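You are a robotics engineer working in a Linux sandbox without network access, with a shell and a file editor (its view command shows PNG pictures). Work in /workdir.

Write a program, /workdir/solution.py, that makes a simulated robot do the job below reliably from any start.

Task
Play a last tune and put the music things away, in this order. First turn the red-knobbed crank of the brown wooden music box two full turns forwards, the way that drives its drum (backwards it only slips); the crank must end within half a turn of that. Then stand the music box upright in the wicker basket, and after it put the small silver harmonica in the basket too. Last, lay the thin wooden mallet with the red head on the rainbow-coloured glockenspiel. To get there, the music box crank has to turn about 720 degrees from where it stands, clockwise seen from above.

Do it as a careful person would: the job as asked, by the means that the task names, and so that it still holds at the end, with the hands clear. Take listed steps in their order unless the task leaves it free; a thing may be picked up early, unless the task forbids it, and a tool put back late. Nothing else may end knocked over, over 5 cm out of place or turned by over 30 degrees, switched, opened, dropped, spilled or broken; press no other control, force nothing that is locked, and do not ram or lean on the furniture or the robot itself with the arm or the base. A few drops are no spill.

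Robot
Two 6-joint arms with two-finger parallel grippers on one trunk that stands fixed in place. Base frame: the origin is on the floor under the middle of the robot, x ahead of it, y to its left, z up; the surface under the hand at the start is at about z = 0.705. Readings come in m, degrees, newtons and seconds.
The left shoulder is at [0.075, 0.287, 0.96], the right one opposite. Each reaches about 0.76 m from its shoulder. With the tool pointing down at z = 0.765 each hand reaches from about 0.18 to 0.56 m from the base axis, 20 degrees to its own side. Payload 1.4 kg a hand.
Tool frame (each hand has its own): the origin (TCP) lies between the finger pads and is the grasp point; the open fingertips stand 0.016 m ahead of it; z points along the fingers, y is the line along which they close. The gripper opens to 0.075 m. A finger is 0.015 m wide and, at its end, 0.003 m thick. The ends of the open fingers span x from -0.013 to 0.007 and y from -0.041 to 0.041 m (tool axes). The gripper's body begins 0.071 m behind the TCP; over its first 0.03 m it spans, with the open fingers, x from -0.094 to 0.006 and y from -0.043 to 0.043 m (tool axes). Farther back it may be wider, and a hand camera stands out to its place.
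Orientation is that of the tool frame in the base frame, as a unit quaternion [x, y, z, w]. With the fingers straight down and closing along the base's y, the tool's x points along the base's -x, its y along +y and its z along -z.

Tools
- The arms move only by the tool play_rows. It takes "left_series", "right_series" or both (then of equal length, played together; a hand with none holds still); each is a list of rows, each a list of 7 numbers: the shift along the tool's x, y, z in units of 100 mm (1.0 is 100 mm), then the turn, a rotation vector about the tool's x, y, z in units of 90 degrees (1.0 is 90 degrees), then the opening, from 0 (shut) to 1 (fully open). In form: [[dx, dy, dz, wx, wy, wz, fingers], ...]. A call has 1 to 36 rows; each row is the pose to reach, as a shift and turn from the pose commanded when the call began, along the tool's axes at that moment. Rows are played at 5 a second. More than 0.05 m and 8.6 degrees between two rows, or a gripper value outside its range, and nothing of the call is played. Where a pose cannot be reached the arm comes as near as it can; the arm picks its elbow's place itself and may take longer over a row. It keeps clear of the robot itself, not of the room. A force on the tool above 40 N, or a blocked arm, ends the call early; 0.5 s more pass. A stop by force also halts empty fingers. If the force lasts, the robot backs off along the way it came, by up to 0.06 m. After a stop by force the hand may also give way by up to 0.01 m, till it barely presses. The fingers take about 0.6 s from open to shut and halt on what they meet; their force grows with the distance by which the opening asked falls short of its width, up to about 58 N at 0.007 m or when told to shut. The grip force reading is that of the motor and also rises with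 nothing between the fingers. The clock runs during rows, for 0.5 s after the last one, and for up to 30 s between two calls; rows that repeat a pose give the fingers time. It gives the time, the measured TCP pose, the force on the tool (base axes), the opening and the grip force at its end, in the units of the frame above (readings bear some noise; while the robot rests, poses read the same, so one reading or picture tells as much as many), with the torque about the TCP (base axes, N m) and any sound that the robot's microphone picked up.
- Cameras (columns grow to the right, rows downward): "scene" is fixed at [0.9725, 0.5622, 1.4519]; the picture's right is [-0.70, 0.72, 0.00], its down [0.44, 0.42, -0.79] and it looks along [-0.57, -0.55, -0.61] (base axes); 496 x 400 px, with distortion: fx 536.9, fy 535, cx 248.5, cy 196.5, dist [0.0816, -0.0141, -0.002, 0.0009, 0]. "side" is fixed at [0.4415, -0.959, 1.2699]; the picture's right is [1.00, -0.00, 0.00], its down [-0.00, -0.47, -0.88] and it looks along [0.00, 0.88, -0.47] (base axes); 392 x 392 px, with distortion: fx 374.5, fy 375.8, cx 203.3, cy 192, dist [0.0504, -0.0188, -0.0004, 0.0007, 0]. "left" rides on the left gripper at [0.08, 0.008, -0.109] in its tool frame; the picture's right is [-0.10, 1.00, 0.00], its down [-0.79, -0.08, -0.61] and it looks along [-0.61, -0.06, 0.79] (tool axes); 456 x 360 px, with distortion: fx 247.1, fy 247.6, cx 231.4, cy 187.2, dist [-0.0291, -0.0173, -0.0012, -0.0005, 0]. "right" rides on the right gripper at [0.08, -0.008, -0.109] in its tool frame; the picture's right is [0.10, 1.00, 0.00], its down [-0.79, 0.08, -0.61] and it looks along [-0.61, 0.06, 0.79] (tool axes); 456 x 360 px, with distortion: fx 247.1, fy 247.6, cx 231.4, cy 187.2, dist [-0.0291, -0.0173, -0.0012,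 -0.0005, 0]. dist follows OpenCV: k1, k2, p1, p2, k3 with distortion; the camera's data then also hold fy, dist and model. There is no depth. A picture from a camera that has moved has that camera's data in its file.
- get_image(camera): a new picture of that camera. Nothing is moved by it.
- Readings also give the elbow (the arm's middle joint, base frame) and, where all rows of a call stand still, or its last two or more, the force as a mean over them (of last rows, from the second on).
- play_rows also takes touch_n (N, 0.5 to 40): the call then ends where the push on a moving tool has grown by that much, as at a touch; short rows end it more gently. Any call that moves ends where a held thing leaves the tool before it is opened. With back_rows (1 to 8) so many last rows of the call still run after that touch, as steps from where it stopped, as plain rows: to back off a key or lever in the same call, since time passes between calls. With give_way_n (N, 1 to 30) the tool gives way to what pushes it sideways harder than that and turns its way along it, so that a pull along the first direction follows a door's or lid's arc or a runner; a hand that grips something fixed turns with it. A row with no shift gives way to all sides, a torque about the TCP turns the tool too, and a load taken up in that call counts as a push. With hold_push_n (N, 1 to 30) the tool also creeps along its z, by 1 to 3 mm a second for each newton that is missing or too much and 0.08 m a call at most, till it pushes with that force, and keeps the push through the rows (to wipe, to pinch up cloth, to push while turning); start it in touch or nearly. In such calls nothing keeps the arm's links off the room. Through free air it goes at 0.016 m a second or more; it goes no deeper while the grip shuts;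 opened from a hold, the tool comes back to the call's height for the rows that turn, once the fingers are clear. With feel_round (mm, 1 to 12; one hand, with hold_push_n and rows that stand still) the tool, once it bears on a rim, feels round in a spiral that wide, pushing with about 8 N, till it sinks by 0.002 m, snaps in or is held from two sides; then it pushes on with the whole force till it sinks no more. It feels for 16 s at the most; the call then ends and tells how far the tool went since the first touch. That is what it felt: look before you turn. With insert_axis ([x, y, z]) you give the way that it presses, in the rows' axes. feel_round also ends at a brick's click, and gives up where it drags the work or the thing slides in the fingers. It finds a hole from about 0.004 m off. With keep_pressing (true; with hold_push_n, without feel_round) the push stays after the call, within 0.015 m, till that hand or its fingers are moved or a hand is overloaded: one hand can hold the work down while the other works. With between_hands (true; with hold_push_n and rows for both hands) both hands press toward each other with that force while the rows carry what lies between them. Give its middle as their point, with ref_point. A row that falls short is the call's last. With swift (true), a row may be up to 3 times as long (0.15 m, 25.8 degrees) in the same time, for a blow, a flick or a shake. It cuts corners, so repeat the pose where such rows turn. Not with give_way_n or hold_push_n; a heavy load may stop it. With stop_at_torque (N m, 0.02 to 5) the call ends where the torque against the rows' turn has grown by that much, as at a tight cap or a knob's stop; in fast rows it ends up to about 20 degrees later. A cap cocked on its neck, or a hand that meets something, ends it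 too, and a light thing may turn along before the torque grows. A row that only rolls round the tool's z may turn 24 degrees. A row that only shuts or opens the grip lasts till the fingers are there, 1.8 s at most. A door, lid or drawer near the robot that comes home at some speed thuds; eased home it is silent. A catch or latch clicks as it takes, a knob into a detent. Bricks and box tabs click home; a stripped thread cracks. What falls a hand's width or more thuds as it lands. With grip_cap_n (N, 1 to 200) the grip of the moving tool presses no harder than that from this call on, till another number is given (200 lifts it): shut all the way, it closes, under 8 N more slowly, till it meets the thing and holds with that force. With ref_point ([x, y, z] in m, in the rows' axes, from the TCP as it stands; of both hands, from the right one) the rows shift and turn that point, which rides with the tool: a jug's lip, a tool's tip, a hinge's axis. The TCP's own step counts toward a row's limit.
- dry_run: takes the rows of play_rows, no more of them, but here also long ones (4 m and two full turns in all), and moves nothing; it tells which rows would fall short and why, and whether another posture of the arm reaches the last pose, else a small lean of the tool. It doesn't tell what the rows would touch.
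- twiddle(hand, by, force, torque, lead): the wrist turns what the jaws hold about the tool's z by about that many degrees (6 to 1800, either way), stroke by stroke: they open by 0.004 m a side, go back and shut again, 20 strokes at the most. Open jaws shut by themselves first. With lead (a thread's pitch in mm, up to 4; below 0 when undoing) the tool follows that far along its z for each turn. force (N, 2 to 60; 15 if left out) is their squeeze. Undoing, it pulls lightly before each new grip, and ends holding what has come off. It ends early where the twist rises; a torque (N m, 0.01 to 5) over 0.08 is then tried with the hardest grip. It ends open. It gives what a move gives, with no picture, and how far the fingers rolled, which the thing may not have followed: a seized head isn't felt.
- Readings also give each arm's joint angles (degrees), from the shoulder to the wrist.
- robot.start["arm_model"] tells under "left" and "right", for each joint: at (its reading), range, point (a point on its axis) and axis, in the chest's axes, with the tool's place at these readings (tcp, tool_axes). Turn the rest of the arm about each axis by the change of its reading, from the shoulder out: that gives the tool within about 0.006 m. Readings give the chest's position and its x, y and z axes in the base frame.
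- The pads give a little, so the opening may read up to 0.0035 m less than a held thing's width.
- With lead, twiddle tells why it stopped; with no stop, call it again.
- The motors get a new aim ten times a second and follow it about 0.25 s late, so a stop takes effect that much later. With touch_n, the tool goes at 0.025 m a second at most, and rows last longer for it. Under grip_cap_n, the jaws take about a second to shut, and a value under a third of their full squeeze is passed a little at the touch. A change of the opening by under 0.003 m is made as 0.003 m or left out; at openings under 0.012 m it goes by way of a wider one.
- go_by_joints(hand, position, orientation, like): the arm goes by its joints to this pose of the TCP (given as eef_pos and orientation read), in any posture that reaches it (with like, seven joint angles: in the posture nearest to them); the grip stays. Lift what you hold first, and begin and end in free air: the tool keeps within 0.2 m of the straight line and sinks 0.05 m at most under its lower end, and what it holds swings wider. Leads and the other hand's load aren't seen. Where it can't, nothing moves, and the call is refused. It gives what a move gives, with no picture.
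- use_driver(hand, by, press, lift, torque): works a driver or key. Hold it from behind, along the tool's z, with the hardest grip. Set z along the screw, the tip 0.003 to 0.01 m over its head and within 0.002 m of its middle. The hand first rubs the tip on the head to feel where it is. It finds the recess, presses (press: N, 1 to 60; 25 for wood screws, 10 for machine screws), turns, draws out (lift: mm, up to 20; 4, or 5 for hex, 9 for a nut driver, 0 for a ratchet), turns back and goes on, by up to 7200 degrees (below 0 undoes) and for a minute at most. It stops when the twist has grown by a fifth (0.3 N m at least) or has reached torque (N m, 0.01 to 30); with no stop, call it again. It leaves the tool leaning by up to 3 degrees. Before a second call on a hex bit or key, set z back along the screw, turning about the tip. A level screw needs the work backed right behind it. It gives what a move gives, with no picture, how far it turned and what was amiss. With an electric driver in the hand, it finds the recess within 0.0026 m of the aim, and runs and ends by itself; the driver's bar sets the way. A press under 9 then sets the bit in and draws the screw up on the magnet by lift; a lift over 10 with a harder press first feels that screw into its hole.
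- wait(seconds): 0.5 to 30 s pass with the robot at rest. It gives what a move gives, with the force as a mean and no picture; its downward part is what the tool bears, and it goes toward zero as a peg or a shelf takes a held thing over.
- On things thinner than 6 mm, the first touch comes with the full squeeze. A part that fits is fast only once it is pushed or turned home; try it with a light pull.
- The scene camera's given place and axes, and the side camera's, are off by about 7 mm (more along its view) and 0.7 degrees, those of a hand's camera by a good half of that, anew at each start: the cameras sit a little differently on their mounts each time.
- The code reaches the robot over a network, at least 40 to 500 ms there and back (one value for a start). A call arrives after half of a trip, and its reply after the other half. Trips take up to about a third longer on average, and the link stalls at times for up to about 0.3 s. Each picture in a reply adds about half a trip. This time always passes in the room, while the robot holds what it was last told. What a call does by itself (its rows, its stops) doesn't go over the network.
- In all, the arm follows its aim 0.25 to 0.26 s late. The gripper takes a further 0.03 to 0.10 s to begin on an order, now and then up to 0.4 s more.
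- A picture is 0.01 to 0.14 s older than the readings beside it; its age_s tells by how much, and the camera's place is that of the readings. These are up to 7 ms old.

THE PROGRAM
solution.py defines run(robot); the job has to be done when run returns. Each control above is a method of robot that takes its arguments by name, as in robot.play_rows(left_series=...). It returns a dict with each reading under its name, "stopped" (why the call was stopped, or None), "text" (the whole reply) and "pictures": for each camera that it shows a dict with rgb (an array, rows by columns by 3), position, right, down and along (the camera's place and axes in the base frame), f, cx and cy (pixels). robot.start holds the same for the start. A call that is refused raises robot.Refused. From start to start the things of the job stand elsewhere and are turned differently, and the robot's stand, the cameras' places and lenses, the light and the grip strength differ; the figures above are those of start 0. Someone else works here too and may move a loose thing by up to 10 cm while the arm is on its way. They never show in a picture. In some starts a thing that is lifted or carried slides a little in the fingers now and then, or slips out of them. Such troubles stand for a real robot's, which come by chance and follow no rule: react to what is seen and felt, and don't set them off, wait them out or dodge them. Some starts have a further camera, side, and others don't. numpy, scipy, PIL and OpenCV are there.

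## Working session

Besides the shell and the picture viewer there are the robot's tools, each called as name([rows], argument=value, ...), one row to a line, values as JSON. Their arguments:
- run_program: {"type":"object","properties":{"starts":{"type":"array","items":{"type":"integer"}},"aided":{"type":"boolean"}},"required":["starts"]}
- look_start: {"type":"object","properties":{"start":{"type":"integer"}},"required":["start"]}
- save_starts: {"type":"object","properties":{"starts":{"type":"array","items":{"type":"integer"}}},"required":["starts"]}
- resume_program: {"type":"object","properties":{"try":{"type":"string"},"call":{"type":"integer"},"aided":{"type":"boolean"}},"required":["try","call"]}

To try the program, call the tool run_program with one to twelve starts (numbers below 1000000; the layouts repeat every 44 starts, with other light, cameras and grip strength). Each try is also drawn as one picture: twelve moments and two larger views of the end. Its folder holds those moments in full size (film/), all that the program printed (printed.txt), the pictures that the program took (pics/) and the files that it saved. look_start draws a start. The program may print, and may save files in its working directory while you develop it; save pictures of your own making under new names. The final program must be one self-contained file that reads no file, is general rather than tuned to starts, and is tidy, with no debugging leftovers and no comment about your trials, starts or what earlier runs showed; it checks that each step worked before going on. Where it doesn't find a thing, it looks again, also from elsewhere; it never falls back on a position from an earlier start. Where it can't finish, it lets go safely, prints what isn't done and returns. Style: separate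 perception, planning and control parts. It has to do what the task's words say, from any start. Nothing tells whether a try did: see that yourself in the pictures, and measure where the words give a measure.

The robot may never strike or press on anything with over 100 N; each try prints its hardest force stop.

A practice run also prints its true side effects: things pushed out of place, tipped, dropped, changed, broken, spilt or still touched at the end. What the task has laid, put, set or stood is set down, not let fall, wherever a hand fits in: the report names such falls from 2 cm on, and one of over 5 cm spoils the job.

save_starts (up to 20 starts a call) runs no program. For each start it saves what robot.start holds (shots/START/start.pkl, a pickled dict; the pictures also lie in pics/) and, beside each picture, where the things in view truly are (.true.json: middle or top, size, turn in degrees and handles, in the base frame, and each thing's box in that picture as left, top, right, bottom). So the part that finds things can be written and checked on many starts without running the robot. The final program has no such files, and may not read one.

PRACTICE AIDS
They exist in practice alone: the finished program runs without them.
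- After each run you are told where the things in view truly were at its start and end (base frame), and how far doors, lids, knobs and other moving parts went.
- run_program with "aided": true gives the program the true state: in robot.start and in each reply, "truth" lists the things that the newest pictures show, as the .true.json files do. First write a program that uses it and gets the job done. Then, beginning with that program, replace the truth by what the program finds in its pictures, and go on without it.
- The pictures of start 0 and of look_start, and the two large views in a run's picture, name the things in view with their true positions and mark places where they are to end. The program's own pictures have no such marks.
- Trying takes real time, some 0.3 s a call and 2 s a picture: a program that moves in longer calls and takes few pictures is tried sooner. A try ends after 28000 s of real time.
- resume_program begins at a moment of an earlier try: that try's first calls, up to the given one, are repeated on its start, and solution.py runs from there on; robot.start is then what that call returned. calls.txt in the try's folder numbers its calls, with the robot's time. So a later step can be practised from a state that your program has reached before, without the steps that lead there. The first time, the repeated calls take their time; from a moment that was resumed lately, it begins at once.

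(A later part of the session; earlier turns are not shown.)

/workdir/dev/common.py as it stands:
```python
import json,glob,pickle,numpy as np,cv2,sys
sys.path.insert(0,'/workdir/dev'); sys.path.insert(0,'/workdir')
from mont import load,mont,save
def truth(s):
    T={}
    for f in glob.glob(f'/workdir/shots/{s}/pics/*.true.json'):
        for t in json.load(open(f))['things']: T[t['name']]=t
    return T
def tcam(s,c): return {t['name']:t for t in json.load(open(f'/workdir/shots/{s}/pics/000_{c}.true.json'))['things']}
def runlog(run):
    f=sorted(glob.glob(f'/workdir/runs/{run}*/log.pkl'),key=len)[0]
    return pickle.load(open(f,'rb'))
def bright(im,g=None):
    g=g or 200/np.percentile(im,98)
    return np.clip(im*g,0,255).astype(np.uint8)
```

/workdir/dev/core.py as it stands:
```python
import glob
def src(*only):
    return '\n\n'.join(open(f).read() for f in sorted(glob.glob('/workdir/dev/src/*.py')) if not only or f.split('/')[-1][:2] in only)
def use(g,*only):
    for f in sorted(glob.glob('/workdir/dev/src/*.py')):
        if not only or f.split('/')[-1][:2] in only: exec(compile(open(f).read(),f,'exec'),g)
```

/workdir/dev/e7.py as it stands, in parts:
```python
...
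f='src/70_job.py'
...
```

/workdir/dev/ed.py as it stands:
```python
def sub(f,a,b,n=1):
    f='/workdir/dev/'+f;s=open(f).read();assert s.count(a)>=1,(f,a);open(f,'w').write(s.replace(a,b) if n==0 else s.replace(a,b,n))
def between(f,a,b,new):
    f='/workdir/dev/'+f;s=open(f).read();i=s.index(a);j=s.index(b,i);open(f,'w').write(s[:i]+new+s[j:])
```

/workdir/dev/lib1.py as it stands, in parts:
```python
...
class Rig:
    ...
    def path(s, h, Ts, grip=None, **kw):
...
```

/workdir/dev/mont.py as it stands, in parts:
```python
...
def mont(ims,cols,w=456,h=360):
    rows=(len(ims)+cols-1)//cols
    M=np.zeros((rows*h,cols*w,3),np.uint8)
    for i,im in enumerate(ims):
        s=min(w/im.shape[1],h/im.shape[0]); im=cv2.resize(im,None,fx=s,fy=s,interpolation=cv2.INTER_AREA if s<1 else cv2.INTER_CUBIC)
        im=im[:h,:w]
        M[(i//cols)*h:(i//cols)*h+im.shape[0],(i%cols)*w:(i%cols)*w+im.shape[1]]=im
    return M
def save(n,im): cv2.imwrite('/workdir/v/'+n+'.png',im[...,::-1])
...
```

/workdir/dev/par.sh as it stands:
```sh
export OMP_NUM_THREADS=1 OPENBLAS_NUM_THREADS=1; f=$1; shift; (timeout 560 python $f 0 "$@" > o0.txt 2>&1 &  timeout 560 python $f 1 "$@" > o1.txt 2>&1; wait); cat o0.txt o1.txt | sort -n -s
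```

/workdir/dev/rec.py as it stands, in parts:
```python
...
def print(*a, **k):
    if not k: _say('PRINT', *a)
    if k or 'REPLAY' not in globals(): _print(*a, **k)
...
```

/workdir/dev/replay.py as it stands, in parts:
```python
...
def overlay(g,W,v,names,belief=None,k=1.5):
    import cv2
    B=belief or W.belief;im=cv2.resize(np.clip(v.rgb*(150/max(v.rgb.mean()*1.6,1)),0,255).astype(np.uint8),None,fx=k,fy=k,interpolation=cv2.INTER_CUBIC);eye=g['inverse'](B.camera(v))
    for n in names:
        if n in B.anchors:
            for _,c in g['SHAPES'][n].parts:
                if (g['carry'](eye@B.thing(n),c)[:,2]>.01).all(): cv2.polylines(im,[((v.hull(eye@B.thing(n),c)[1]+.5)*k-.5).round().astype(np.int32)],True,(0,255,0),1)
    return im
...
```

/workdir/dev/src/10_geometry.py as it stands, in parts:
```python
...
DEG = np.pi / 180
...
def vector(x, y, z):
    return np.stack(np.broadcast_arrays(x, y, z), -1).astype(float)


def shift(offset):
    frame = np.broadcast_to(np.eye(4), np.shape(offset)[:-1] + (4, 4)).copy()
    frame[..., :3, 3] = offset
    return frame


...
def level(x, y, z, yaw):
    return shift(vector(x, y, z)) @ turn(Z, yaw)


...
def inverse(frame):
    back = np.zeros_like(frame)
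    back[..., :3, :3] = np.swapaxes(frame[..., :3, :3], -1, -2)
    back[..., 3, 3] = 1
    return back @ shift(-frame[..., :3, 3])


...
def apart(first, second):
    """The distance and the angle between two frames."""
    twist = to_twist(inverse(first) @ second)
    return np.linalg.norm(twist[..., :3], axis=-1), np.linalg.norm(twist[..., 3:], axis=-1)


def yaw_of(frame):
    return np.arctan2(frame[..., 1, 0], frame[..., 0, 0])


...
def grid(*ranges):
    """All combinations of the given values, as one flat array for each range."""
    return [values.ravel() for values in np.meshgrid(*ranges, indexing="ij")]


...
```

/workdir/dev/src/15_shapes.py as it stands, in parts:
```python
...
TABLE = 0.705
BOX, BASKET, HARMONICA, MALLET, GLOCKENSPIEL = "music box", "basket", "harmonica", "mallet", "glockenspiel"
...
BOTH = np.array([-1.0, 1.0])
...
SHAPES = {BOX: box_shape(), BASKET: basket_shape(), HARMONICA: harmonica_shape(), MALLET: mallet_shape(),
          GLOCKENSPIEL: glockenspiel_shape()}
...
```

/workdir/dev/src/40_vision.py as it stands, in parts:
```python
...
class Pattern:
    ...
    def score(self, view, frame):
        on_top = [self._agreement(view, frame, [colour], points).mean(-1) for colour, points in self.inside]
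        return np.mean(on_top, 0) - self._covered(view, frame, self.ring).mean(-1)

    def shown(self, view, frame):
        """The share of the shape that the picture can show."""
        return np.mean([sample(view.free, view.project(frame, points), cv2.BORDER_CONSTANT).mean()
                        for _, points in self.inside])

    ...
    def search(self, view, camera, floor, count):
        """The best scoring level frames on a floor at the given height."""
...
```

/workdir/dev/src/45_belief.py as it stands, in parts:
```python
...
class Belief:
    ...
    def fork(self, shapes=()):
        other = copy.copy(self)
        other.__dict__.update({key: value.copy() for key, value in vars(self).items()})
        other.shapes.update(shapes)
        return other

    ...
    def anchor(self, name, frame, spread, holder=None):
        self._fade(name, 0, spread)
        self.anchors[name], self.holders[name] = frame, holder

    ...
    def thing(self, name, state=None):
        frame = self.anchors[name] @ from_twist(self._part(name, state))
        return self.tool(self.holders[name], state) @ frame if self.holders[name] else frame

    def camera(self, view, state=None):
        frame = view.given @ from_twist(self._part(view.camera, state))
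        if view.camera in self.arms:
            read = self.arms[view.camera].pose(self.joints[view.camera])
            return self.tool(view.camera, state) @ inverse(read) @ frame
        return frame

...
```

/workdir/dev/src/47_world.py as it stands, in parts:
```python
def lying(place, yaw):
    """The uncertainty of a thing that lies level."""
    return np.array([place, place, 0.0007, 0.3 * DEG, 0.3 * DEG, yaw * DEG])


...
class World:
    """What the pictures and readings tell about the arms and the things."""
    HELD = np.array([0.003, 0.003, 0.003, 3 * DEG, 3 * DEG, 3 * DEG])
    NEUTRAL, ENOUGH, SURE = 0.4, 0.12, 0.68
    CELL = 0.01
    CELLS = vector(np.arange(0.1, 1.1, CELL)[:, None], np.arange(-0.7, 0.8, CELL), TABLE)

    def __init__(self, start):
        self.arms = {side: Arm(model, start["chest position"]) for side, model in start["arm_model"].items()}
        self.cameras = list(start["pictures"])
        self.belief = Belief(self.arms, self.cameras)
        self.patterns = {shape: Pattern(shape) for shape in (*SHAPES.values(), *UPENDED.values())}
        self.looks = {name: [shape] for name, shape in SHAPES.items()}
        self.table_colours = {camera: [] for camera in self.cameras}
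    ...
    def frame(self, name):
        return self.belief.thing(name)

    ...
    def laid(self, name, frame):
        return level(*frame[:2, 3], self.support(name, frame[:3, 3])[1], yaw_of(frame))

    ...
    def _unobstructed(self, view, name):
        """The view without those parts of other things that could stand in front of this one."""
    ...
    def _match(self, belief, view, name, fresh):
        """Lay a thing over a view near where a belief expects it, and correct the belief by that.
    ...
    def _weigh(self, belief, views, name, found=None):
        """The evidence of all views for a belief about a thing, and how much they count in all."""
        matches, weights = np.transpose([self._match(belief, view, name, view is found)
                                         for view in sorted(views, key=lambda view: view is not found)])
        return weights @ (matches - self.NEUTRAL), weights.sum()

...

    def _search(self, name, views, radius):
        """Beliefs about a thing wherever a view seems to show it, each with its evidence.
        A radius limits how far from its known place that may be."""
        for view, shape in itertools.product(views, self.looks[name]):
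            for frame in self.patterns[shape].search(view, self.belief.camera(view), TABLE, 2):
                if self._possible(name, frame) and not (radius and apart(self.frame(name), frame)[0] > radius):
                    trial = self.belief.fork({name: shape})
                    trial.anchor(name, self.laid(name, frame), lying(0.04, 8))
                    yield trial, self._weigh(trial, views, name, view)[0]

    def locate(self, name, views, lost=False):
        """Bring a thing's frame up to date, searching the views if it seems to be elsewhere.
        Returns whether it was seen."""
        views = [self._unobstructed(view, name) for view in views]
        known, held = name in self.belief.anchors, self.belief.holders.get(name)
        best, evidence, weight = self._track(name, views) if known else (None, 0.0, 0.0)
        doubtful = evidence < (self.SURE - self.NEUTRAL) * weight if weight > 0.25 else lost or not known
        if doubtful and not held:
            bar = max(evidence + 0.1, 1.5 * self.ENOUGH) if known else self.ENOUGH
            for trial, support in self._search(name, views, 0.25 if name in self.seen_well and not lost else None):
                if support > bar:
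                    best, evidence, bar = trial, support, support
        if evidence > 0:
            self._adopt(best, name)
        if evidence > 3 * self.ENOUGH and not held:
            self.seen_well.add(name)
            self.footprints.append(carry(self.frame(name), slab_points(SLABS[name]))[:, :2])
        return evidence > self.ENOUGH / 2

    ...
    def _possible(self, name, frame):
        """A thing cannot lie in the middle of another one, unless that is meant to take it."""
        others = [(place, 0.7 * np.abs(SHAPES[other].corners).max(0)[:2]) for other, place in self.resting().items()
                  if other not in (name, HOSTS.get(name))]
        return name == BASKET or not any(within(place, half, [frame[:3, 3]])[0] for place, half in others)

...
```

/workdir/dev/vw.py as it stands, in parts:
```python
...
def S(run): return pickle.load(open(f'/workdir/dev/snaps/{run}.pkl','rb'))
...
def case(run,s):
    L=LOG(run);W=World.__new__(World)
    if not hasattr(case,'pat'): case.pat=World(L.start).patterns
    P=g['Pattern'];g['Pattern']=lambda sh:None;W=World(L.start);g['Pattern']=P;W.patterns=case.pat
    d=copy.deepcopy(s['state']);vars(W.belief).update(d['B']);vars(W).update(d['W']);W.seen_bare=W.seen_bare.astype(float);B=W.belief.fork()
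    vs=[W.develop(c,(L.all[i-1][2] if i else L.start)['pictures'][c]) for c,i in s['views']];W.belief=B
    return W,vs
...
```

View /workdir/v/a.png

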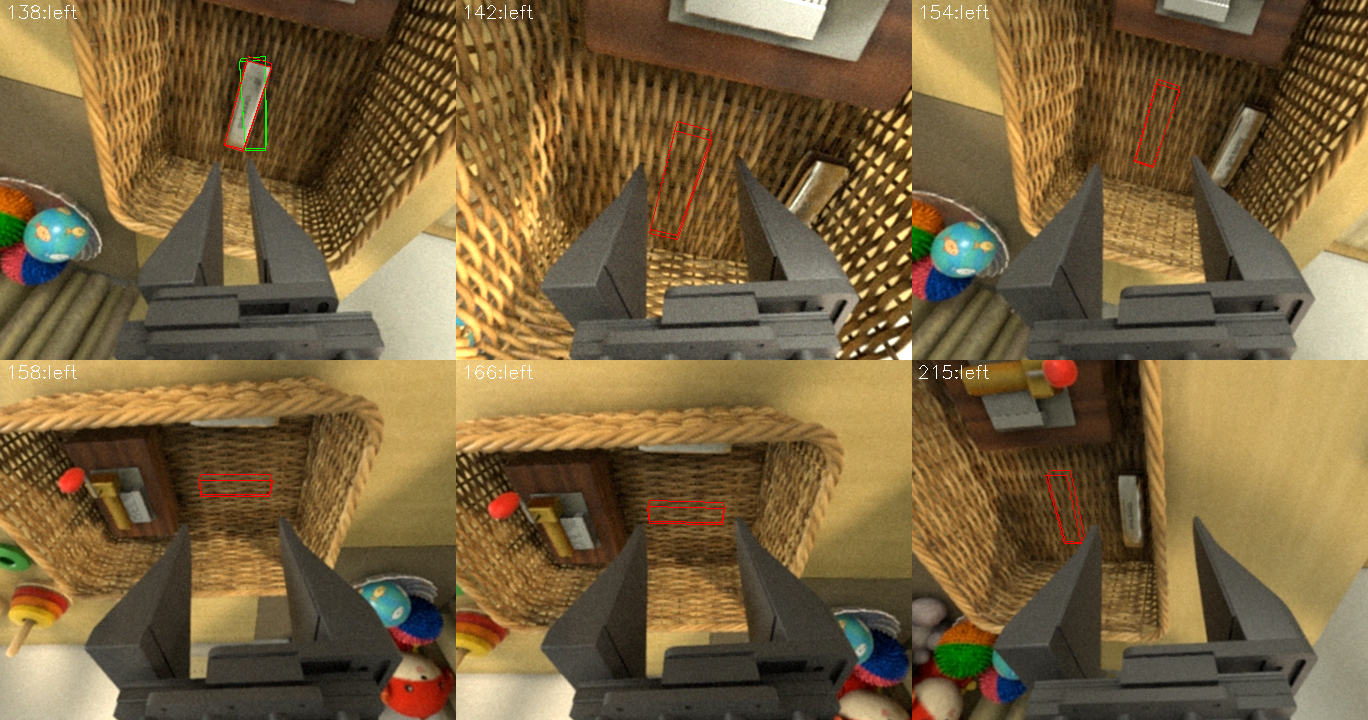

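```bash
cd /workdir/dev; cat src/40_vision.py; sed -n 1,111p src/15_shapes.py
```

```text
# ======================================================================================
# Perception: colours, outlines and search in one picture
# ======================================================================================

def typical(colour):
    """The features of a colour: red and blue against green, brightness and roughness."""
    hue, saturation, brightness, roughness = COLOURS[colour][0]
    return np.array([saturation * np.cos(hue * DEG), saturation * np.sin(hue * DEG), brightness, roughness])


class View:
    """An undistorted picture, with each pixel's colour ratios, brightness and roughness."""

    def __init__(self, camera, picture):
        self.camera = camera
        self.focus = np.array([picture["f"], picture.get("fy", picture["f"])])
        self.centre = np.array([picture["cx"], picture["cy"]])
        self.given = from_axes([picture["right"], picture["down"], picture["along"]], picture["position"])
        lens = np.vstack([np.c_[np.diag(self.focus), self.centre], Z])
        height, width = picture["rgb"].shape[:2]
        columns, rows = cv2.initUndistortRectifyMap(lens, np.array(picture.get("dist", np.zeros(5))), None, lens,
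                                                    (width, height), cv2.CV_32FC1)
        self.rgb = cv2.remap(picture["rgb"].astype(np.float32), columns, rows, cv2.INTER_CUBIC,
                             borderMode=cv2.BORDER_REPLICATE).clip(0, 255)
        self.free = ((columns > 1) & (rows > 1) & (columns < width - 2) & (rows < height - 2)).astype(np.float32)
        smooth = cv2.GaussianBlur(self.rgb, (0, 0), 0.7)
        red, green, blue = cv2.split(np.log(smooth + 5))
        grey = np.log(smooth.mean(2) + 10)
        rough = cv2.magnitude(cv2.Sobel(grey, cv2.CV_32F, 1, 0), cv2.Sobel(grey, cv2.CV_32F, 0, 1)) / 8
        for operation, size in ((cv2.MORPH_CLOSE, 7), (cv2.MORPH_OPEN, 11)):
            rough = cv2.morphologyEx(rough, operation, cv2.getStructuringElement(cv2.MORPH_ELLIPSE, (size, size)))
        self.features = cv2.merge([red - green, blue - green, 0.3 * green, 0.3 * np.log(rough + 0.02)])
        self.table = self._table_features()
        self.maps = {}

    def _table_features(self):
        """The typical features of the smooth part of the work area, or None if little of it is in view."""
        pixels = np.stack(grid(np.arange(2, self.free.shape[1], 5), np.arange(2, self.free.shape[0], 5)), -1)
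        rays = np.c_[(pixels - self.centre) / self.focus, np.ones(len(pixels))] @ self.given[:3, :3].T
        eye = self.given[:3, 3]
        x, y, _ = (eye + rays * (TABLE - eye[2]) / np.minimum(rays[:, 2:], -1e-3)).T
        found = sample(self.features, pixels)[(x > 0.28) & (x < 0.8) & (np.abs(y) < 0.55)]
        found = found[found[:, 1] < -0.2]
        return np.median(found[found[:, 3] <= np.median(found[:, 3])], 0) if len(found) > 200 else None

    def likeness(self, colour):
        """How well each pixel matches a colour, from 0 to 1."""
        if colour not in self.maps:
            self.maps[colour] = self._stands_out(colour) if colour == "stick" else self._within(colour)
        return self.maps[colour]

    def _within(self, colour):
        red, blue, brightness, roughness = cv2.split((self.features - self.table + typical("table")).astype(np.float32))
        middle, half = COLOURS[colour]
        hue = np.degrees(wrap(np.arctan2(blue, red) - middle[0] * DEG))
        misses = (hue, np.hypot(red, blue) - middle[1], brightness - middle[2], roughness - middle[3])
        return np.min([np.clip(0.5 + (width - np.abs(miss)) / edge, 0, 1) if width < 180 else np.ones_like(miss)
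                       for miss, width, edge in zip(misses, half, (5, 0.1, 0.1, 0.1))], 0)

    def _stands_out(self, colour):
        """For a colour close to the table's: how far each pixel leans its way from those around it."""
        lean = cv2.convertScaleAbs(np.clip((self.features - self.table) @ unit(typical(colour) - typical("table"))
                                           * 400 + 128, 0, 255))
        return np.clip((lean.astype(np.float32) - cv2.medianBlur(lean, 31)) / 24, 0, 1)

    def project(self, frame, points):
        """Pixels of points in a frame that is given in the camera's axes; far outside if behind the camera."""
        seen = carry(frame, points)
        return seen[..., :2] / np.maximum(seen[..., 2:], 0.005) * self.focus + self.centre

    def hull(self, frame, corners):
        """The corners on the outline of a convex solid, in order, and their pixels."""
        pixels = self.project(frame, corners)
        order = cv2.convexHull(pixels.astype(np.float32), returnPoints=False)[:, 0]
        return corners[order], pixels[order]

    def without(self, frame, solids, margin):
        """This view with the given convex solids, and a margin of pixels around them, left out."""
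        cover = np.zeros_like(self.free)
        for corners in solids:
            ahead = corners[carry(frame, corners)[:, 2] > 0.02]
            if len(ahead) > 2:
                cv2.fillConvexPoly(cover, np.round(self.hull(frame, ahead)[1]).astype(np.int32), 1)
        rest = copy.copy(self)
        rest.free = self.free * (1 - cv2.dilate(cover, np.ones((2 * margin + 1,) * 2)))
        return rest


def sample(image, pixels, border=cv2.BORDER_REPLICATE):
    flat = np.atleast_3d(pixels.T).T.astype(np.float32)
    values = cv2.remap(image, flat[..., 0], flat[..., 1], cv2.INTER_LINEAR, borderMode=border)
    return values.reshape(pixels.shape[:-1] + image.shape[2:])


def outline(view, parts, frame, ground):
    """Points on the visible edges of a model, their outward normals in the picture and the change of
    features to expect across them. Later parts cover earlier ones."""
    hulls = [view.hull(frame, corners) for _, corners in parts]
    sides = [np.roll(pixels, -1, 0) - pixels for _, pixels in hulls]
    normals = [unit(side[:, ::-1] * [1, -1]) for side in sides]
    points, across, owner = [], [], []
    for i, (corners, _) in enumerate(hulls):
        lengths = np.linalg.norm(sides[i], axis=1).clip(1e-6, 900)
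        ends = np.cumsum(lengths)
        along = np.arange(1.5, ends[-1], 3)
        side = np.searchsorted(ends, along)
        back = ((ends[side] - along) / lengths[side])[:, None]
        points.append(corners[side] * back + np.roll(corners, -1, 0)[side] * (1 - back))
        across.append(normals[i][side])
        owner.append(np.full(len(side), i + 1))
    points, across, owner = np.vstack(points), np.vstack(across), np.concatenate(owner)
    if not len(points):
        return points, across, np.zeros((0, 4)), 0.0
    pixels = view.project(frame, points)

    def part_at(places):
        found = np.zeros(len(places), int)
        for i, ((_, corners), normal) in enumerate(zip(hulls, normals)):
            found[(places @ normal.T <= (corners * normal).sum(1)).all(1)] = i + 1
        return found

    colours = np.array([typical(colour) for colour in [ground] + [colour for colour, _ in parts]])
    outside = part_at(pixels + 2 * across)
    change = colours[outside] - colours[owner]
    edge = (part_at(pixels - across) <= owner) & (outside < owner) & change.any(1)
    shown = edge & (sample(view.free, pixels, cv2.BORDER_CONSTANT) > 0.99)
    return points[shown], across[shown], unit(change[shown]), shown.sum() / max(edge.sum(), 1)


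def seek_edges(view, pixels, across, change, reach):
    """How far along its normal each expected edge lies, and how strong it is."""
    steps = np.arange(-reach - 3, reach + 3.1, 0.5)
    lines = pixels[:, None] + steps[:, None] * across[:, None]
    aside = across[:, None, ::-1] * [1, -1]
    features, rgb = (sum(sample(image, lines + k * aside) for k in (-1, 0, 1)) / 3
                     for image in (view.features, view.rgb))
    rise = 2 * ndimage.gaussian_filter1d((features * change[:, None]).sum(-1), 2, axis=1, order=1)
    rise *= sample(view.free, lines, cv2.BORDER_CONSTANT)
    rows = np.arange(len(pixels))
    best = (rise * np.exp(-0.5 * (steps / (reach + 1)) ** 2))[:, 6:-6].argmax(1) + 6
    step = rgb[rows, best + 5] - rgb[rows, best - 5]
    sharp = ndimage.gaussian_filter1d((rgb * step[:, None]).sum(-1), 1.5, axis=1, order=1)
    near = best[:, None] + np.arange(-4, 5)
    weights = sharp[rows[:, None], near]
    weights = np.clip(weights - 0.5 * weights.max(1, keepdims=True), 1e-9, None)
    return (weights * steps[near]).sum(1) / weights.sum(1), rise[rows, best]


@dataclass
class Fit:
    """A model laid over a picture."""
    frame: np.ndarray
    information: np.ndarray
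    pull: np.ndarray
    quality: float
    share: float
    count: int


def fit_outline(view, shape, frame, expected, doubt, reaches, ground="table"):
    """Move a model from a first frame until its edges lie on the picture's, seeking them within so many
    pixels. It is held to an expected frame with the given covariance."""
    prior = np.linalg.inv(doubt)
    for reach in reaches:
        points, across, change, share = outline(view, shape.parts, frame, ground)
        if len(points) < 12:
            return None
        pixels = view.project(frame, points)
        offset, strength = seek_edges(view, pixels, across, change, reach)
        wanted = (pixels * across).sum(1) + offset
        for _ in range(4):
            seen = carry(frame, points)
            miss = wanted - (view.project(frame, points) * across).sum(1)
            slope = across * view.focus / seen[:, 2:]
            slope = np.c_[slope, -(slope * seen[:, :2]).sum(1) / seen[:, 2]] @ frame[:3, :3]
            slope = np.c_[slope, np.cross(points, slope)]
            spread = max(reach / 4, shape.blur)
            weight = np.clip(strength / shape.contrast / 1.6, 0, 1) ** 2 / (1 + (miss / spread) ** 2) ** 2
            weight *= min(1, 60 / len(points)) / spread ** 2
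            information, pull = slope.T @ (slope * weight[:, None]), slope.T @ (weight * miss)
            step = np.linalg.solve(information + prior, pull - prior @ to_twist(inverse(expected) @ frame))
            frame = frame @ from_twist(step)
    matched = (np.abs(miss) < 1.2 * shape.blur) & (strength > shape.contrast)
    facing = np.round(np.arctan2(across[:, 1], across[:, 0]) / (np.pi / 4)).astype(int) % 8
    quality = np.average(matched, weights=np.bincount(facing)[facing] ** -0.5)
    return Fit(frame, information, pull - information @ step, quality, share, len(points))


def probes(shape):
    """Sample points of a shape seen from above: (colour, points on top) for each visible part,
    and points on a ring around it at the height of its nearest part."""
    step, half = 0.001, 250
    tops = np.array([corners[:, 2].max() for _, corners in shape.parts])
    labels = np.zeros((2 * half, 2 * half), np.uint8)
    for i in np.argsort(tops, kind="stable"):
        pixels = np.round(shape.parts[i][1][:, 1::-1] / step + half).astype(np.int32)
        cv2.fillConvexPoly(labels, cv2.convexHull(pixels), int(i) + 1)

    def spread(mask, count):
        cells = np.argwhere(mask)
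        chosen, distance = [], np.linalg.norm(cells - cells.mean(0), axis=1)
        for _ in range(count):
            chosen.append(cells[distance.argmax()])
            distance = np.minimum(distance, np.linalg.norm(cells - chosen[-1], axis=1))
        return np.array(chosen)

    inside = []
    for i, (colour, _) in enumerate(shape.parts):
        depth = ndimage.distance_transform_edt(labels == i + 1) * step
        if depth.max() > 0.002:
            count = int(np.clip(np.sqrt((depth > 0).sum()) / 3, 6, 30))
            cells = spread(depth >= min(shape.cell, 0.6 * depth.max()), count)
            inside.append((colour, np.c_[(cells - half) * step, np.full(len(cells), tops[i] - 0.003)]))
    gap, nearest = ndimage.distance_transform_edt(labels == 0, return_indices=True)
    cells = spread(np.abs(gap * step - 1.6 * shape.cell) < step, 32)
    return inside, np.c_[(cells - half) * step, tops[labels[tuple(nearest[:, cells[:, 0], cells[:, 1]])] - 1] - 0.003]


class Pattern:
    """Scores how well a picture's colours agree with a shape: its own on top, and others around it."""
    AREA = ((0.14, 1.0), (-0.72, 0.72))

    def __init__(self, shape):
        self.cell, self.mark = shape.cell, shape.mark
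        self.inside, self.ring = probes(shape)
        self.colours = sorted({colour for colour, _ in self.inside})

    @staticmethod
    def _agreement(view, frame, colours, points):
        pixels = view.project(frame, points)
        likeness = np.max([sample(view.likeness(colour), pixels) for colour in colours], 0)
        return (likeness - 0.15) * sample(view.free, pixels, cv2.BORDER_CONSTANT)

    def _covered(self, view, frame, points):
        """A place counts as covered by the thing only if it looks so both at its top and at its foot."""
        return np.minimum(*(self._agreement(view, frame, self.colours, points * [1, 1, k]) for k in (1, 0.1)))

    def score(self, view, frame):
        on_top = [self._agreement(view, frame, [colour], points).mean(-1) for colour, points in self.inside]
        return np.mean(on_top, 0) - self._covered(view, frame, self.ring).mean(-1)

    def shown(self, view, frame):
        """The share of the shape that the picture can show."""
        return np.mean([sample(view.free, view.project(frame, points), cv2.BORDER_CONSTANT).mean()
                        for _, points in self.inside])

    def marked(self, view, frame):
        return all(self._agreement(view, frame, [colour], points).mean() > 0.05
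                   for colour, points in self.inside if colour == self.mark)

    def search(self, view, camera, floor, count):
        """The best scoring level frames on a floor at the given height."""
        radius = np.linalg.norm(self.ring[:, :2], axis=1).max()
        pad = int(radius / self.cell) + 2
        xs, ys = (np.arange(low - pad * self.cell, high + pad * self.cell, self.cell) for low, high in self.AREA)
        frame = inverse(camera) @ shift(floor * Z)

        def plane(height):
            return vector(xs[:, None], ys, height)

        layers = [(self._agreement(view, frame, [colour], plane(points[0, 2])) / len(points) / len(self.inside), points)
                  for colour, points in self.inside]
        layers += [(self._covered(view, frame, plane(height)) / -len(self.ring), self.ring[self.ring[:, 2] == height])
                   for height in np.unique(self.ring[:, 2])]
        yaws = np.linspace(0, 2 * np.pi, int(4 * radius / self.cell), endpoint=False)
        rows, columns = len(xs) - 2 * pad, len(ys) - 2 * pad
        scores = np.zeros((len(yaws), rows, columns), np.float32)
        for total, spin in zip(scores, turn(Z, yaws)):
            for layer, points in layers:
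                for i, j in np.round(carry(spin, points)[:, :2] / self.cell).astype(int) + pad:
                    total += layer[i:i + rows, j:j + columns]
        found, near = [], int(0.4 * radius / self.cell)
        while len(found) < count and scores.max() > 0.15:
            k, i, j = np.unravel_index(scores.argmax(), scores.shape)
            found.append(level(xs[i + pad], ys[j + pad], floor, yaws[k]))
            alike = np.abs(wrap(yaws - yaws[k])) < 30 * DEG
            scores[alike, max(i - near, 0):i + near + 1, max(j - near, 0):j + near + 1] = 0
        return [place for place in found if self.marked(view, inverse(camera) @ place)]
# ======================================================================================
# What the things and the hand look like. A thing's frame lies under its middle.
# ======================================================================================

TABLE = 0.705
BOX, BASKET, HARMONICA, MALLET, GLOCKENSPIEL = "music box", "basket", "harmonica", "mallet", "glockenspiel"
HOSTS = {BOX: BASKET, HARMONICA: BASKET, MALLET: GLOCKENSPIEL}
BOTH = np.array([-1.0, 1.0])

BASKET_FLOOR, BASKET_HEIGHT = 0.008, 0.13
BASKET_INSIDE, BASKET_OUTSIDE = np.array([0.151, 0.096]), np.array([0.18, 0.125])
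BAR_TOP = 0.0225
CRANK_AXLE, CRANK_LENGTH, KNOB_RADIUS = np.array([0.029, 0.011, 0.111]), 0.032, 0.0077
FULL_OPENING = 0.075

# Each colour's middle and half range: hue (degrees), saturation, brightness and roughness,
# the last two against the table top.
COLOURS = {
    "table": ((-74, 0.40, 0.00, 0.0), (8, 0.22, 0.30, 0.2)),
    "wicker": ((-63, 0.52, -0.15, 0.5), (7, 0.25, 0.30, 0.28)),
    "wood": ((-43, 0.55, -0.27, 0.0), (12, 0.30, 0.20, 1.0)),
    "steel": ((0, 0.00, -0.02, 0.0), (180, 0.18, 0.27, 1.0)),
    "brass": ((-73, 1.00, -0.10, 0.0), (9, 0.44, 0.30, 1.0)),
    "comb": ((-55, 0.28, -0.30, 0.0), (25, 0.30, 0.16, 1.0)),
    "pearwood": ((-42, 0.45, -0.30, 0.0), (20, 0.36, 0.19, 1.0)),
    "hand": ((0, 0.00, -0.35, 0.0), (180, 0.18, 0.20, 1.0)),
    "stick": ((-55, 0.33, 0.03, 0.0), (10, 0.10, 0.15, 1.0)),
    "red": ((-13, 1.00, -0.22, 0.0), (14, 0.48, 0.25, 1.0)),
    "orange": ((-54, 1.00, -0.05, 0.0), (10, 0.45, 0.15, 1.0)),
    "yellow": ((-80, 1.00, 0.04, 0.0), (7, 0.45, 0.15, 1.0)),
    "green": ((-131, 0.80, 0.00, 0.0), (18, 0.55, 0.17, 1.0)),
    "blue": ((138, 0.60, -0.08, 0.0), (22, 0.42, 0.17, 1.0)),
    "purple": ((61, 0.60, -0.14, 0.0), (20, 0.42, 0.20, 1.0)),
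}


@dataclass(eq=False)
class Shape:
    """Convex parts as (colour, corners), the upper ones last, how finely they can be seen, the colour
    that borders them if it is not that of the ground, and a colour without which they are something else."""
    parts: list
    cell: float = 0.004
    contrast: float = 0.03
    blur: float = 1.0
    border: str = None
    mark: str = None

    @property
    def corners(self):
        return np.vstack([corners for _, corners in self.parts])


def knob_place(crank):
    return CRANK_AXLE + CRANK_LENGTH * vector(np.cos(crank), np.sin(crank), 0)


def box_shape():
    drum = lathe([(-0.036, 0.009), (0.02, 0.009)])[:, ::-1] + [0, 0.011, 0.064]
    return Shape([("wood", block(0.07 * BOTH, 0.045 * BOTH, (0, 0.048))),
                  ("steel", block((-0.0365, 0.0395), 0.028 * BOTH, (0.05, 0.054))),
                  ("brass", drum),
                  ("brass", block((0.02, 0.0375), (-0.003, 0.025), (0.054, 0.078)))], cell=0.005)


def basket_shape():
    def rounded(half_x, half_y, radius, z):
        centres = block((half_x - radius) * BOTH, (half_y - radius) * BOTH, [0])
        return (centres[:, None] + lathe([(z, radius)], 16)).reshape(-1, 3)

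    corners = np.vstack([rounded(0.162, 0.107, 0.027, 0.003), rounded(*BASKET_OUTSIDE, 0.037, 0.121),
                         rounded(0.173, 0.118, 0.03, BASKET_HEIGHT)])
    return Shape([("wicker", corners)], cell=0.008, blur=2.0)


def harmonica_shape():
    return Shape([("comb", block(0.0485 * BOTH, 0.012 * BOTH, (0.002, 0.015))),
                  ("steel", block(0.0485 * BOTH, 0.0122 * BOTH, (0.017, 0.019)))], blur=1.4)


def upended_harmonica_shape():
    """On its edge it shows its dark comb, between covers that mirror the ground."""
    return Shape([("pearwood", block(0.0505 * BOTH, 0.0058 * BOTH, (0.0265, 0.0275)))], blur=1.4, border="steel")


def mallet_shape():
    head = np.array([0.088, 0, 0.012])
    stick = carry(turn(Y, -2.4 * DEG), lathe([(-0.188, 0.0033), (-0.011, 0.0035)], 12)[:, ::-1])
    over = np.linspace(0, np.pi, 11)
    ball = 0.0114 * lathe(zip(np.cos(over), np.sin(over)))
    return Shape([("stick", stick + head), ("red", ball + head)], contrast=0.01, mark="red")


def glockenspiel_shape():
    colours = ("red", "orange", "yellow", "green", "blue", "purple")
    return Shape([(colour, block(0.035 * (i - 2.5) + 0.0138 * BOTH, (0.062 - 0.004 * i) * BOTH, (0.02, BAR_TOP)))
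                  for i, colour in enumerate(colours)], cell=0.006)


def finger_shape(width):
    """Both fingers in the tool frame. Each cut is (z, back x, front x, set-back of the inner face, thickness)."""
    cuts = [(0.0165, -0.0065, 0.0056, 0, 0.003), (-0.008, -0.029, 0.005, 0.001, 0.0074),
            (-0.047, -0.065, 0.005, 0.0046, 0.0236), (-0.06, -0.075, 0.005, 0.0046, 0.0238)]
    corners = np.array([[(back, inner, z), (front, 0, z), (front, thick, z)] for z, back, front, inner, thick in cuts])
    corners[..., 1] += width / 2
    return Shape([("hand", piece.reshape(-1, 3) * [1, side, 1]) for side in BOTH
                  for piece in (corners[:2], corners[1:])])


SHAPES = {BOX: box_shape(), BASKET: basket_shape(), HARMONICA: harmonica_shape(), MALLET: mallet_shape(),
          GLOCKENSPIEL: glockenspiel_shape()}
UPENDED = {HARMONICA: upended_harmonica_shape()}
```

```bash
cd /workdir/dev; cat > d4.py <<'E'
from vw import *
run='026_start1121'
for call,xy in((142,(.527,.337)),(154,(.527,.337)),(215,(.626,.335))):
    s=[s for s in S(run) if s['call']==call and s['name']==HARMONICA][0];W,vs=case(run,s)
    v=[W._unobstructed(v,HARMONICA) for v in vs if v.camera=='left'][0];P=W.patterns[SHAPES[HARMONICA]];cam=W.belief.camera(v)
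    c=P.search(v,cam,TABLE,6);print(call,[(f[:2,3].round(3).tolist(),round(yaw_of(f)/DEG),round(float(P.score(v,inverse(cam)@f)),2)) for f in c])
    x,y,a=grid(np.arange(-.02,.021,.003),np.arange(-.02,.021,.003),np.arange(70,110,4)*DEG);F=level(x+xy[0],y+xy[1],.713,a);sc=P.score(v,inverse(cam)@F);f=F[sc.argmax()]
    print('  best near truth',f[:2,3].round(3),sc.max().round(2),P.shown(v,inverse(cam)@f))
    t=W.belief.fork();t.anchor(HARMONICA,f,lying(.04,8));print('  weigh',W._match(t,v,HARMONICA,True))
E
python d4.py
```

```text
142 [([0.248, 0.544], -51, 0.43), ([0.268, 0.52], -45, 0.47), ([0.268, 0.524], 135, 0.35), ([0.24, 0.544], 141, 0.38), ([0.252, 0.508], 90, 0.37), ([0.244, 0.544], -19, 0.28)]
  best near truth [0.531 0.335] 0.25 0.4375
  weigh (np.float64(0.3434641433501966), np.float64(0.38183106376516135))
154 [([0.844, 0.7], -109, 0.76), ([0.848, 0.716], 71, 0.77), ([0.836, 0.656], 90, 0.6), ([0.84, 0.692], 71, 0.72), ([0.856, 0.616], -64, 0.61), ([0.868, 0.596], 135, 0.66)]
  best near truth [0.516 0.332] 0.55 0.7005615
  weigh (np.float64(0.3926305208283047), np.float64(0.5475720394980357))
215 [([0.308, 0.472], 116, 0.68), ([0.308, 0.476], -71, 0.69), ([0.628, 0.336], -90, 0.59), ([0.312, 0.5], 90, 0.66), ([0.628, 0.336], 90, 0.6), ([0.296, 0.5], -64, 0.66)]
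  best near truth [0.627 0.321] 0.62 1.0
  weigh (np.float64(0.5916488504400904), np.float64(0.3364048798270198))
```

```bash
cd /workdir/dev; cat w2.py; cat w1.py; ls snaps | wc -l; ls snaps | tr '\n' ' '; cat rec.py
```

```text
# start pictures: how many things are found / wrong.  python w2.py half srcdir
import sys,os,glob,pickle,numpy as np
from common import *
import core
g={};exec(''.join(open(f).read()+'\n\n' for f in sorted(glob.glob(sys.argv[2]+'/*.py'))),g)
TN={'music box':'music box','basket':'wicker basket','harmonica':'harmonica','mallet':'glockenspiel mallet','glockenspiel':'toy glockenspiel'}
S=sorted(int(s) for s in os.listdir('/workdir/shots'))[int(sys.argv[1])::2]
for s in S:
    d=load(s);T=truth(s);W=g['World'](d);vs=[W.develop(*i) for i in d['pictures'].items()];o=[]
    for n in ('basket','glockenspiel','music box','harmonica','mallet'):
        ok=W.locate(n,vs)
        if not ok: o.append(n+' unseen')
        elif TN[n] in T and np.linalg.norm(W.frame(n)[:2,3]-np.array(T[TN[n]]['centre'][:2]))>.03: o.append(n+' WRONG')
    if o: print(s,o,flush=True)
from common import *
import core,time; core.use(globals(),'00','10','15','17','20','40','45','47')
np.set_printoptions(precision=1,suppress=True,linewidth=200)
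TN={BOX:'music box',BASKET:'wicker basket',HARMONICA:'harmonica',MALLET:'glockenspiel mallet',GLOCKENSPIEL:'toy glockenspiel'}
def tframe(t): return level(*t['centre'][:2],.705,t['yaw']*DEG)
def err(W,n,T):
    if n not in W.belief.anchors: return '%s ---'%n[:4]
    E=W.frame(n);O=tframe(T[TN[n]]);dy=yaw_of(E)-yaw_of(O);dy=wrap(2*dy)/2 if n in(BASKET,HARMONICA) else wrap(dy)
    d=np.hypot(*(E-O)[:2,3])
    return '%s %3.0f %4.0f%s'%(n[:4],d*1000,dy/DEG,'!!' if d>.05 or abs(dy)>15*DEG else '')
if __name__=='__main__':
  for s in range(int(sys.argv[1]),60,2):
    t0=time.time();d=load(s);T=truth(s);W=World(d);V=[W.develop(c,p) for c,p in d['pictures'].items()];o=[]
    for n in (BASKET,GLOCKENSPIEL,BOX,HARMONICA,MALLET): o.append(W.locate(n,V))
    c=BOX in W.belief.anchors and W.read_crank(V,0.)
    print(s,*[err(W,n,T)+('' if k else '?') for n,k in zip((BASKET,GLOCKENSPIEL,BOX,HARMONICA,MALLET),o)],'crank',c and round(W.crank/DEG),'%.0fs'%(time.time()-t0),sep=' | ',flush=True)
39
010_start11.pkl 010_start17.pkl 010_start28.pkl 011_start1.pkl 011_start15.pkl 011_start9.pkl 012_start0.pkl 012_start10.pkl 012_start24.pkl 012_start27.pkl 012_start30.pkl 012_start40.pkl 013_start12.pkl 013_start2.pkl 013_start3.pkl 013_start4.pkl 013_start40.pkl 013_start6.pkl 013_start7.pkl 013_start8.pkl 014_start14.pkl 014_start16.pkl 014_start18.pkl 014_start19.pkl 014_start21.pkl 014_start22.pkl 014_start23.pkl 014_start25.pkl 014_start26.pkl 014_start8.pkl 015_start34.pkl 015_start36.pkl 015_start38.pkl 018_start131.pkl 021_start1017.pkl 023_start1039.pkl 024_start1055.pkl 025_start1123.pkl 026_start1121.pkl 

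# ---- development only ----
import pickle, time, sys, traceback
_OUT = open('trace.txt', 'w') if 'REPLAY' not in globals() else sys.stdout
_TN = {BOX:'music box',BASKET:'wicker basket',HARMONICA:'harmonica',MALLET:'glockenspiel mallet',GLOCKENSPIEL:'toy glockenspiel'}
class _Rec:
    def __init__(s, r): s.r, s.start, s.Refused, s.log, s.truth = r, r.start, r.Refused, [], {}
    def __getattr__(s, k):
        def f(**a):
            try: o = getattr(s.r, k)(**a)
            except s.r.Refused as e: s.log.append((k, a, str(e))); raise
            s.log.append((k, a, o))
            for t in o.get('truth', []): s.truth[t['name']] = t
            return o
        return f
_R = None
def _say(*a): print('%3d' % len(_R.log), *a, file=_OUT, flush=True)
def _f(F): return '(%.3f %.3f %.3f %.0f)' % (*F[:3, 3], yaw_of(F) / DEG)
def _hook(cls, name, show):
    if not hasattr(cls, name): return
    g = getattr(cls, name)
    def h(self, *a, **k):
        t = time.process_time()
        o = g(self, *a, **k); m = show(self, o, *a, **k); t = time.process_time() - t
        if m: _say(name, m, '[%.0fs]' % t if t > 3 and cls is not Job else '')
        return o
    setattr(cls, name, h)
def _way(n, w): return 'None' if not w else '%s %s g%s%s cost %.1f %s' % (n, w.side, [i for i, g in enumerate(GRIPS[n]) if g is w.grip], '' if w.approach is None or np.allclose(w.approach, w.grip.frame) else '*', w.cost, _f(w.goal))
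_M = []
def _m(self, o, b, v, n, rough): _M.append('%s%s %.2f/%.1f' % (v.camera[:2], '!' if rough else '', *o))
def _loc(self, o, n, views, **k):
    t = _R.truth.get(_TN[n]); m = ' '.join(_M[:len(views)]) + (' +%d' % (len(_M) - len(views)) if len(_M) > len(views) else ''); _M.clear()
    if n not in self.belief.anchors: return n + ' unknown'
    F = self.frame(n); return '%s %s %s %s %s' % (n[:5], 'ok' if o else 'UNSEEN', _f(F), m, 'true (%.3f %.3f %.0f)' % (*t['centre'][:2], t['yaw']) if t else '')
_hook(World, '_match', _m); _hook(World, 'locate', _loc)
_hook(World, 'read_crank', lambda s, o, *a: '%s %s true %s' % (o, s.crank is not None and round(s.crank / DEG), _R.truth.get('music box crank', {}).get('now')))
_hook(Mover, 'transfer', lambda s, o, n, t: _way(n, o)); _hook(Mover, 'basket_aid', lambda s, o, *a: _way(BASKET, o))
_hook(Mover, 'push', lambda s, o, n, t: o and _way(n, o))
_hook(Winder, 'stroke', lambda s, o, *a: o and '%s %.0f..%.0f flip %.0f' % (o.side, o.cranks[0] / DEG, o.cranks[-1] / DEG, o.flip))
_hook(Rig, 'fingers', lambda s, o, side, w, **k: '%s ask %.4f got %.4f' % (side, w, o))
def _fol(s, o, side, path, *a, **k):
    T = s.world.arms[side].pose(np.asarray(path)[-1]); N = s.world.tool(side); r = _R.log[-1][2]
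    return '%s to %s lean %.0f el %.0f off %s F %s w %.4f' % (side[0], _f(T), 180 - tilt_of(T) / DEG, r[side + '_joint angles'][3], ((N - T)[:3, 3] * 1000).round().astype(int).tolist(), np.round(r[side + '_wrist_force']).astype(int).tolist(), r[side + '_gripper_width'])
_hook(Rig, 'follow', _fol)
_print = print
def print(*a, **k):
    if not k: _say('PRINT', *a)
    if k or 'REPLAY' not in globals(): _print(*a, **k)
_run = run
def run(robot):
    global _R
    _R = _Rec(robot)
    if '_NOSIDE' in globals(): _R.start = dict(robot.start, pictures={k: v for k, v in robot.start['pictures'].items() if k != 'side'})
    try: _run(_R)
    finally:
        if 'REPLAY' not in globals(): pickle.dump((_R.start, _R.log), open('log.pkl', 'wb')); _say('cpu %.0f' % time.process_time())
```

```bash
cd /workdir/dev; cat > s1.py <<'E'
# hand-camera search test: thing believed 10 cm off, only the hand's view given
from vw import *
import glob,os,collections
rng=np.random.default_rng(1);C=collections.Counter()
runs=sorted(os.path.basename(f)[:-4] for f in glob.glob('snaps/*.pkl'))[int(sys.argv[1])::2]
for run in runs:
  for name in (HARMONICA,MALLET,BOX):
    n=0;seen=set()
    for s in S(run):
        if s['name']!=name or n>=4: continue
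        B=s['state']['B']
        if name not in B['anchors'] or B['holders'][name]: continue
        hv=[v for v in s['views'] if v[0] in('left','right') and v not in seen and v[1]]
        if not hv: continue
        s=dict(s,views=hv[:1]);seen.add(hv[0])
        try: W,vs=case(run,s)
        except Exception as e: continue
        F=W.frame(name)
        if F[2,3]>.709: continue
        v=W._unobstructed(vs[0],name);eye=inverse(W.belief.camera(v));d=np.linalg.norm((eye@F)[:3,3])
        if W.patterns[SHAPES[name]].shown(v,eye@F)<.85 or not .17<d<.5: continue
        if W._match(W.belief.fork(),v,name,False)[0]<.55: continue
        n+=1;a=rng.uniform(0,7);W.belief.anchor(name,shift(.1*vector(np.cos(a),np.sin(a),0))@F,lying(.002,1));W.seen_well.add(name)
        ok=W.locate(name,vs,lost=True);e=apart(F,W.frame(name))[0];r='miss' if not ok else 'ok' if e<.025 else 'WRONG'
        C[name,r]+=1
        if r!='ok': print(run,s['call'],name,r,'%.2f'%d,flush=True)
print(sorted(C.items()))
E
bash par.sh s1.py | tail -70
```

```text
[(('harmonica', 'WRONG'), 1), (('harmonica', 'miss'), 3), (('harmonica', 'ok'), 61), (('mallet', 'ok'), 18), (('music box', 'miss'), 2), (('music box', 'ok'), 78)]
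[(('harmonica', 'ok'), 53), (('mallet', 'WRONG'), 1), (('mallet', 'ok'), 22), (('music box', 'miss'), 3), (('music box', 'ok'), 73)]
011_start15 24 music box miss 0.31
011_start1 11 music box miss 0.17
012_start0 109 harmonica WRONG 0.29
012_start10 7 music box miss 0.32
012_start10 45 music box miss 0.20
013_start12 109 harmonica miss 0.18
013_start40 172 harmonica miss 0.18
013_start6 108 mallet WRONG 0.32
014_start18 22 music box miss 0.24
014_start26 103 harmonica miss 0.20
```

```bash
cd /workdir/dev; cp -r src src_t; cat > e.py <<'E'
from ed import *
f='src/40_vision.py'
sub(f,"""    AREA = ((0.14, 1.0), (-0.72, 0.72))

""","\n")
sub(f,'''    def search(self, view, camera, floor, count):
        """The best scoring level frames on a floor at the given height."""''','''    def search(self, view, camera, area, count):
        """The best scoring level frames on the table, within ranges of x and y."""''')
sub(f,"for low, high in self.AREA)\n        frame = inverse(camera) @ shift(floor * Z)","for low, high in area)\n        frame = inverse(camera) @ shift(TABLE * Z)")
sub(f,"ys[j + pad], floor, yaws[k])","ys[j + pad], TABLE, yaws[k])")
f='src/47_world.py'
sub(f,"    CELL = 0.01\n","    AREA, CELL = np.array([(0.14, 1.0), (-0.72, 0.72)]), 0.01\n")
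between(f,"    def _search(self","    def locate(",'''    def _search(self, name, views, radii):
        """Beliefs about a thing wherever a view seems to show it, each with its evidence.
        It is sought within each of these distances from its known place; None stands for the whole table."""
        for view, shape, radius in itertools.product(views, self.looks[name], radii):
            area = self.AREA if radius is None else self.frame(name)[:2, 3:] + radius * BOTH
            for frame in self.patterns[shape].search(view, self.belief.camera(view), area, 2):
                if self._possible(name, frame):
                    trial = self.belief.fork({name: shape})
                    trial.anchor(name, self.laid(name, frame), lying(0.04, 8))
                    yield trial, self._weigh(trial, views, name, view)[0]

''')
sub(f,"            for trial, support in self._search(name, views, 0.25 if name in self.seen_well and not lost else None):",
"            radii = [0.17] * known + [None] * bool(lost or name not in self.seen_well)\n            for trial, support in self._search(name, views, radii):")
E
python e.py; bash par.sh s1.py | tail -70
```

```text
[(('harmonica', 'WRONG'), 1), (('harmonica', 'miss'), 1), (('harmonica', 'ok'), 63), (('mallet', 'ok'), 18), (('music box', 'miss'), 1), (('music box', 'ok'), 79)]
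[(('harmonica', 'ok'), 53), (('mallet', 'WRONG'), 1), (('mallet', 'ok'), 22), (('music box', 'miss'), 3), (('music box', 'ok'), 73)]
011_start1 11 music box miss 0.17
012_start0 109 harmonica WRONG 0.29
012_start10 7 music box miss 0.32
012_start10 45 music box miss 0.20
013_start6 108 mallet WRONG 0.32
014_start18 22 music box miss 0.24
014_start26 103 harmonica miss 0.20
```

```bash
cd /workdir/dev; cat > d5.py <<'E'
from vw import *
ims=[]
for run,call,name in(('012_start0',109,HARMONICA),('013_start6',108,MALLET),('014_start26',103,HARMONICA),('012_start10',7,BOX),('012_start10',45,BOX),('014_start18',22,BOX)):
    s=[s for s in S(run) if s['call']==call and s['name']==name][0];s=dict(s,views=[v for v in s['views'] if v[0] in('left','right')][:1]);W,vs=case(run,s);F=W.frame(name);B0=W.belief.fork()
    W.belief.anchor(name,shift([.07,.07,0])@F,lying(.002,1));W.seen_well.add(name);M=[];m0=W._match
    def m(b,vv,n,r): o=m0(b,vv,n,r);M.append('%s %.2f/%.1f'%(b.thing(n)[:2,3].round(2),*o));return o
    W._match=m;print(run,F[:2,3].round(2),W.locate(name,vs,lost=True),M)
    im=overlay(g,W,vs[0],[name],B0,1.);im2=overlay(g,W,vs[0],[name],None,1.);im[(im2==(0,255,0)).all(-1)]=(255,0,0);ims.append(im)
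save('a',mont(ims,3,456,360))
E
rm -f ../v/a.png; python d5.py
```

```text
012_start0 [0.27 0.16] True ['[0.34 0.23] 0.00/1.0', '[0.29 0.11] 0.84/1.0', '[0.29 0.11] 0.84/1.0', '[0.29 0.11] 0.84/1.0', '[0.29 0.11] 0.84/1.0']
013_start6 [ 0.31 -0.01] True ['[0.38 0.06] 0.00/0.3', '[ 0.31 -0.01] 0.98/1.0', '[ 0.24 -0.02] 0.52/1.0', '[ 0.31 -0.01] 0.98/1.0', '[ 0.21 -0.05] 0.55/1.0']
014_start26 [0.39 0.3 ] False ['[0.46 0.37] 0.00/0.0', '[0.37 0.3 ] 0.41/1.0', '[0.36 0.3 ] 0.47/1.0', '[0.39 0.3 ] 0.54/1.0', '[0.37 0.3 ] 0.39/1.0']
012_start10 [ 0.63 -0.01] False ['[0.7  0.06] 0.01/0.8', '[ 0.63 -0.03] 0.58/0.7', '[ 0.86 -0.08] 0.18/1.0', '[ 0.99 -0.04] 0.26/1.0', '[ 0.63 -0.03] 0.58/0.7']
012_start10 [0.63 0.02] False ['[0.7  0.09] 0.08/0.9', '[0.63 0.02] 0.61/0.8', '[0.61 0.03] 0.23/0.6', '[0.63 0.02] 0.61/0.8', '[ 0.64 -0.  ] 0.15/0.8']
014_start18 [0.49 0.17] False ['[0.56 0.24] 0.00/0.8', '[0.5  0.16] 0.56/0.8', '[0.47 0.18] 0.16/0.8', '[0.5  0.16] 0.56/0.8', '[0.8  0.15] 0.24/0.6']
```

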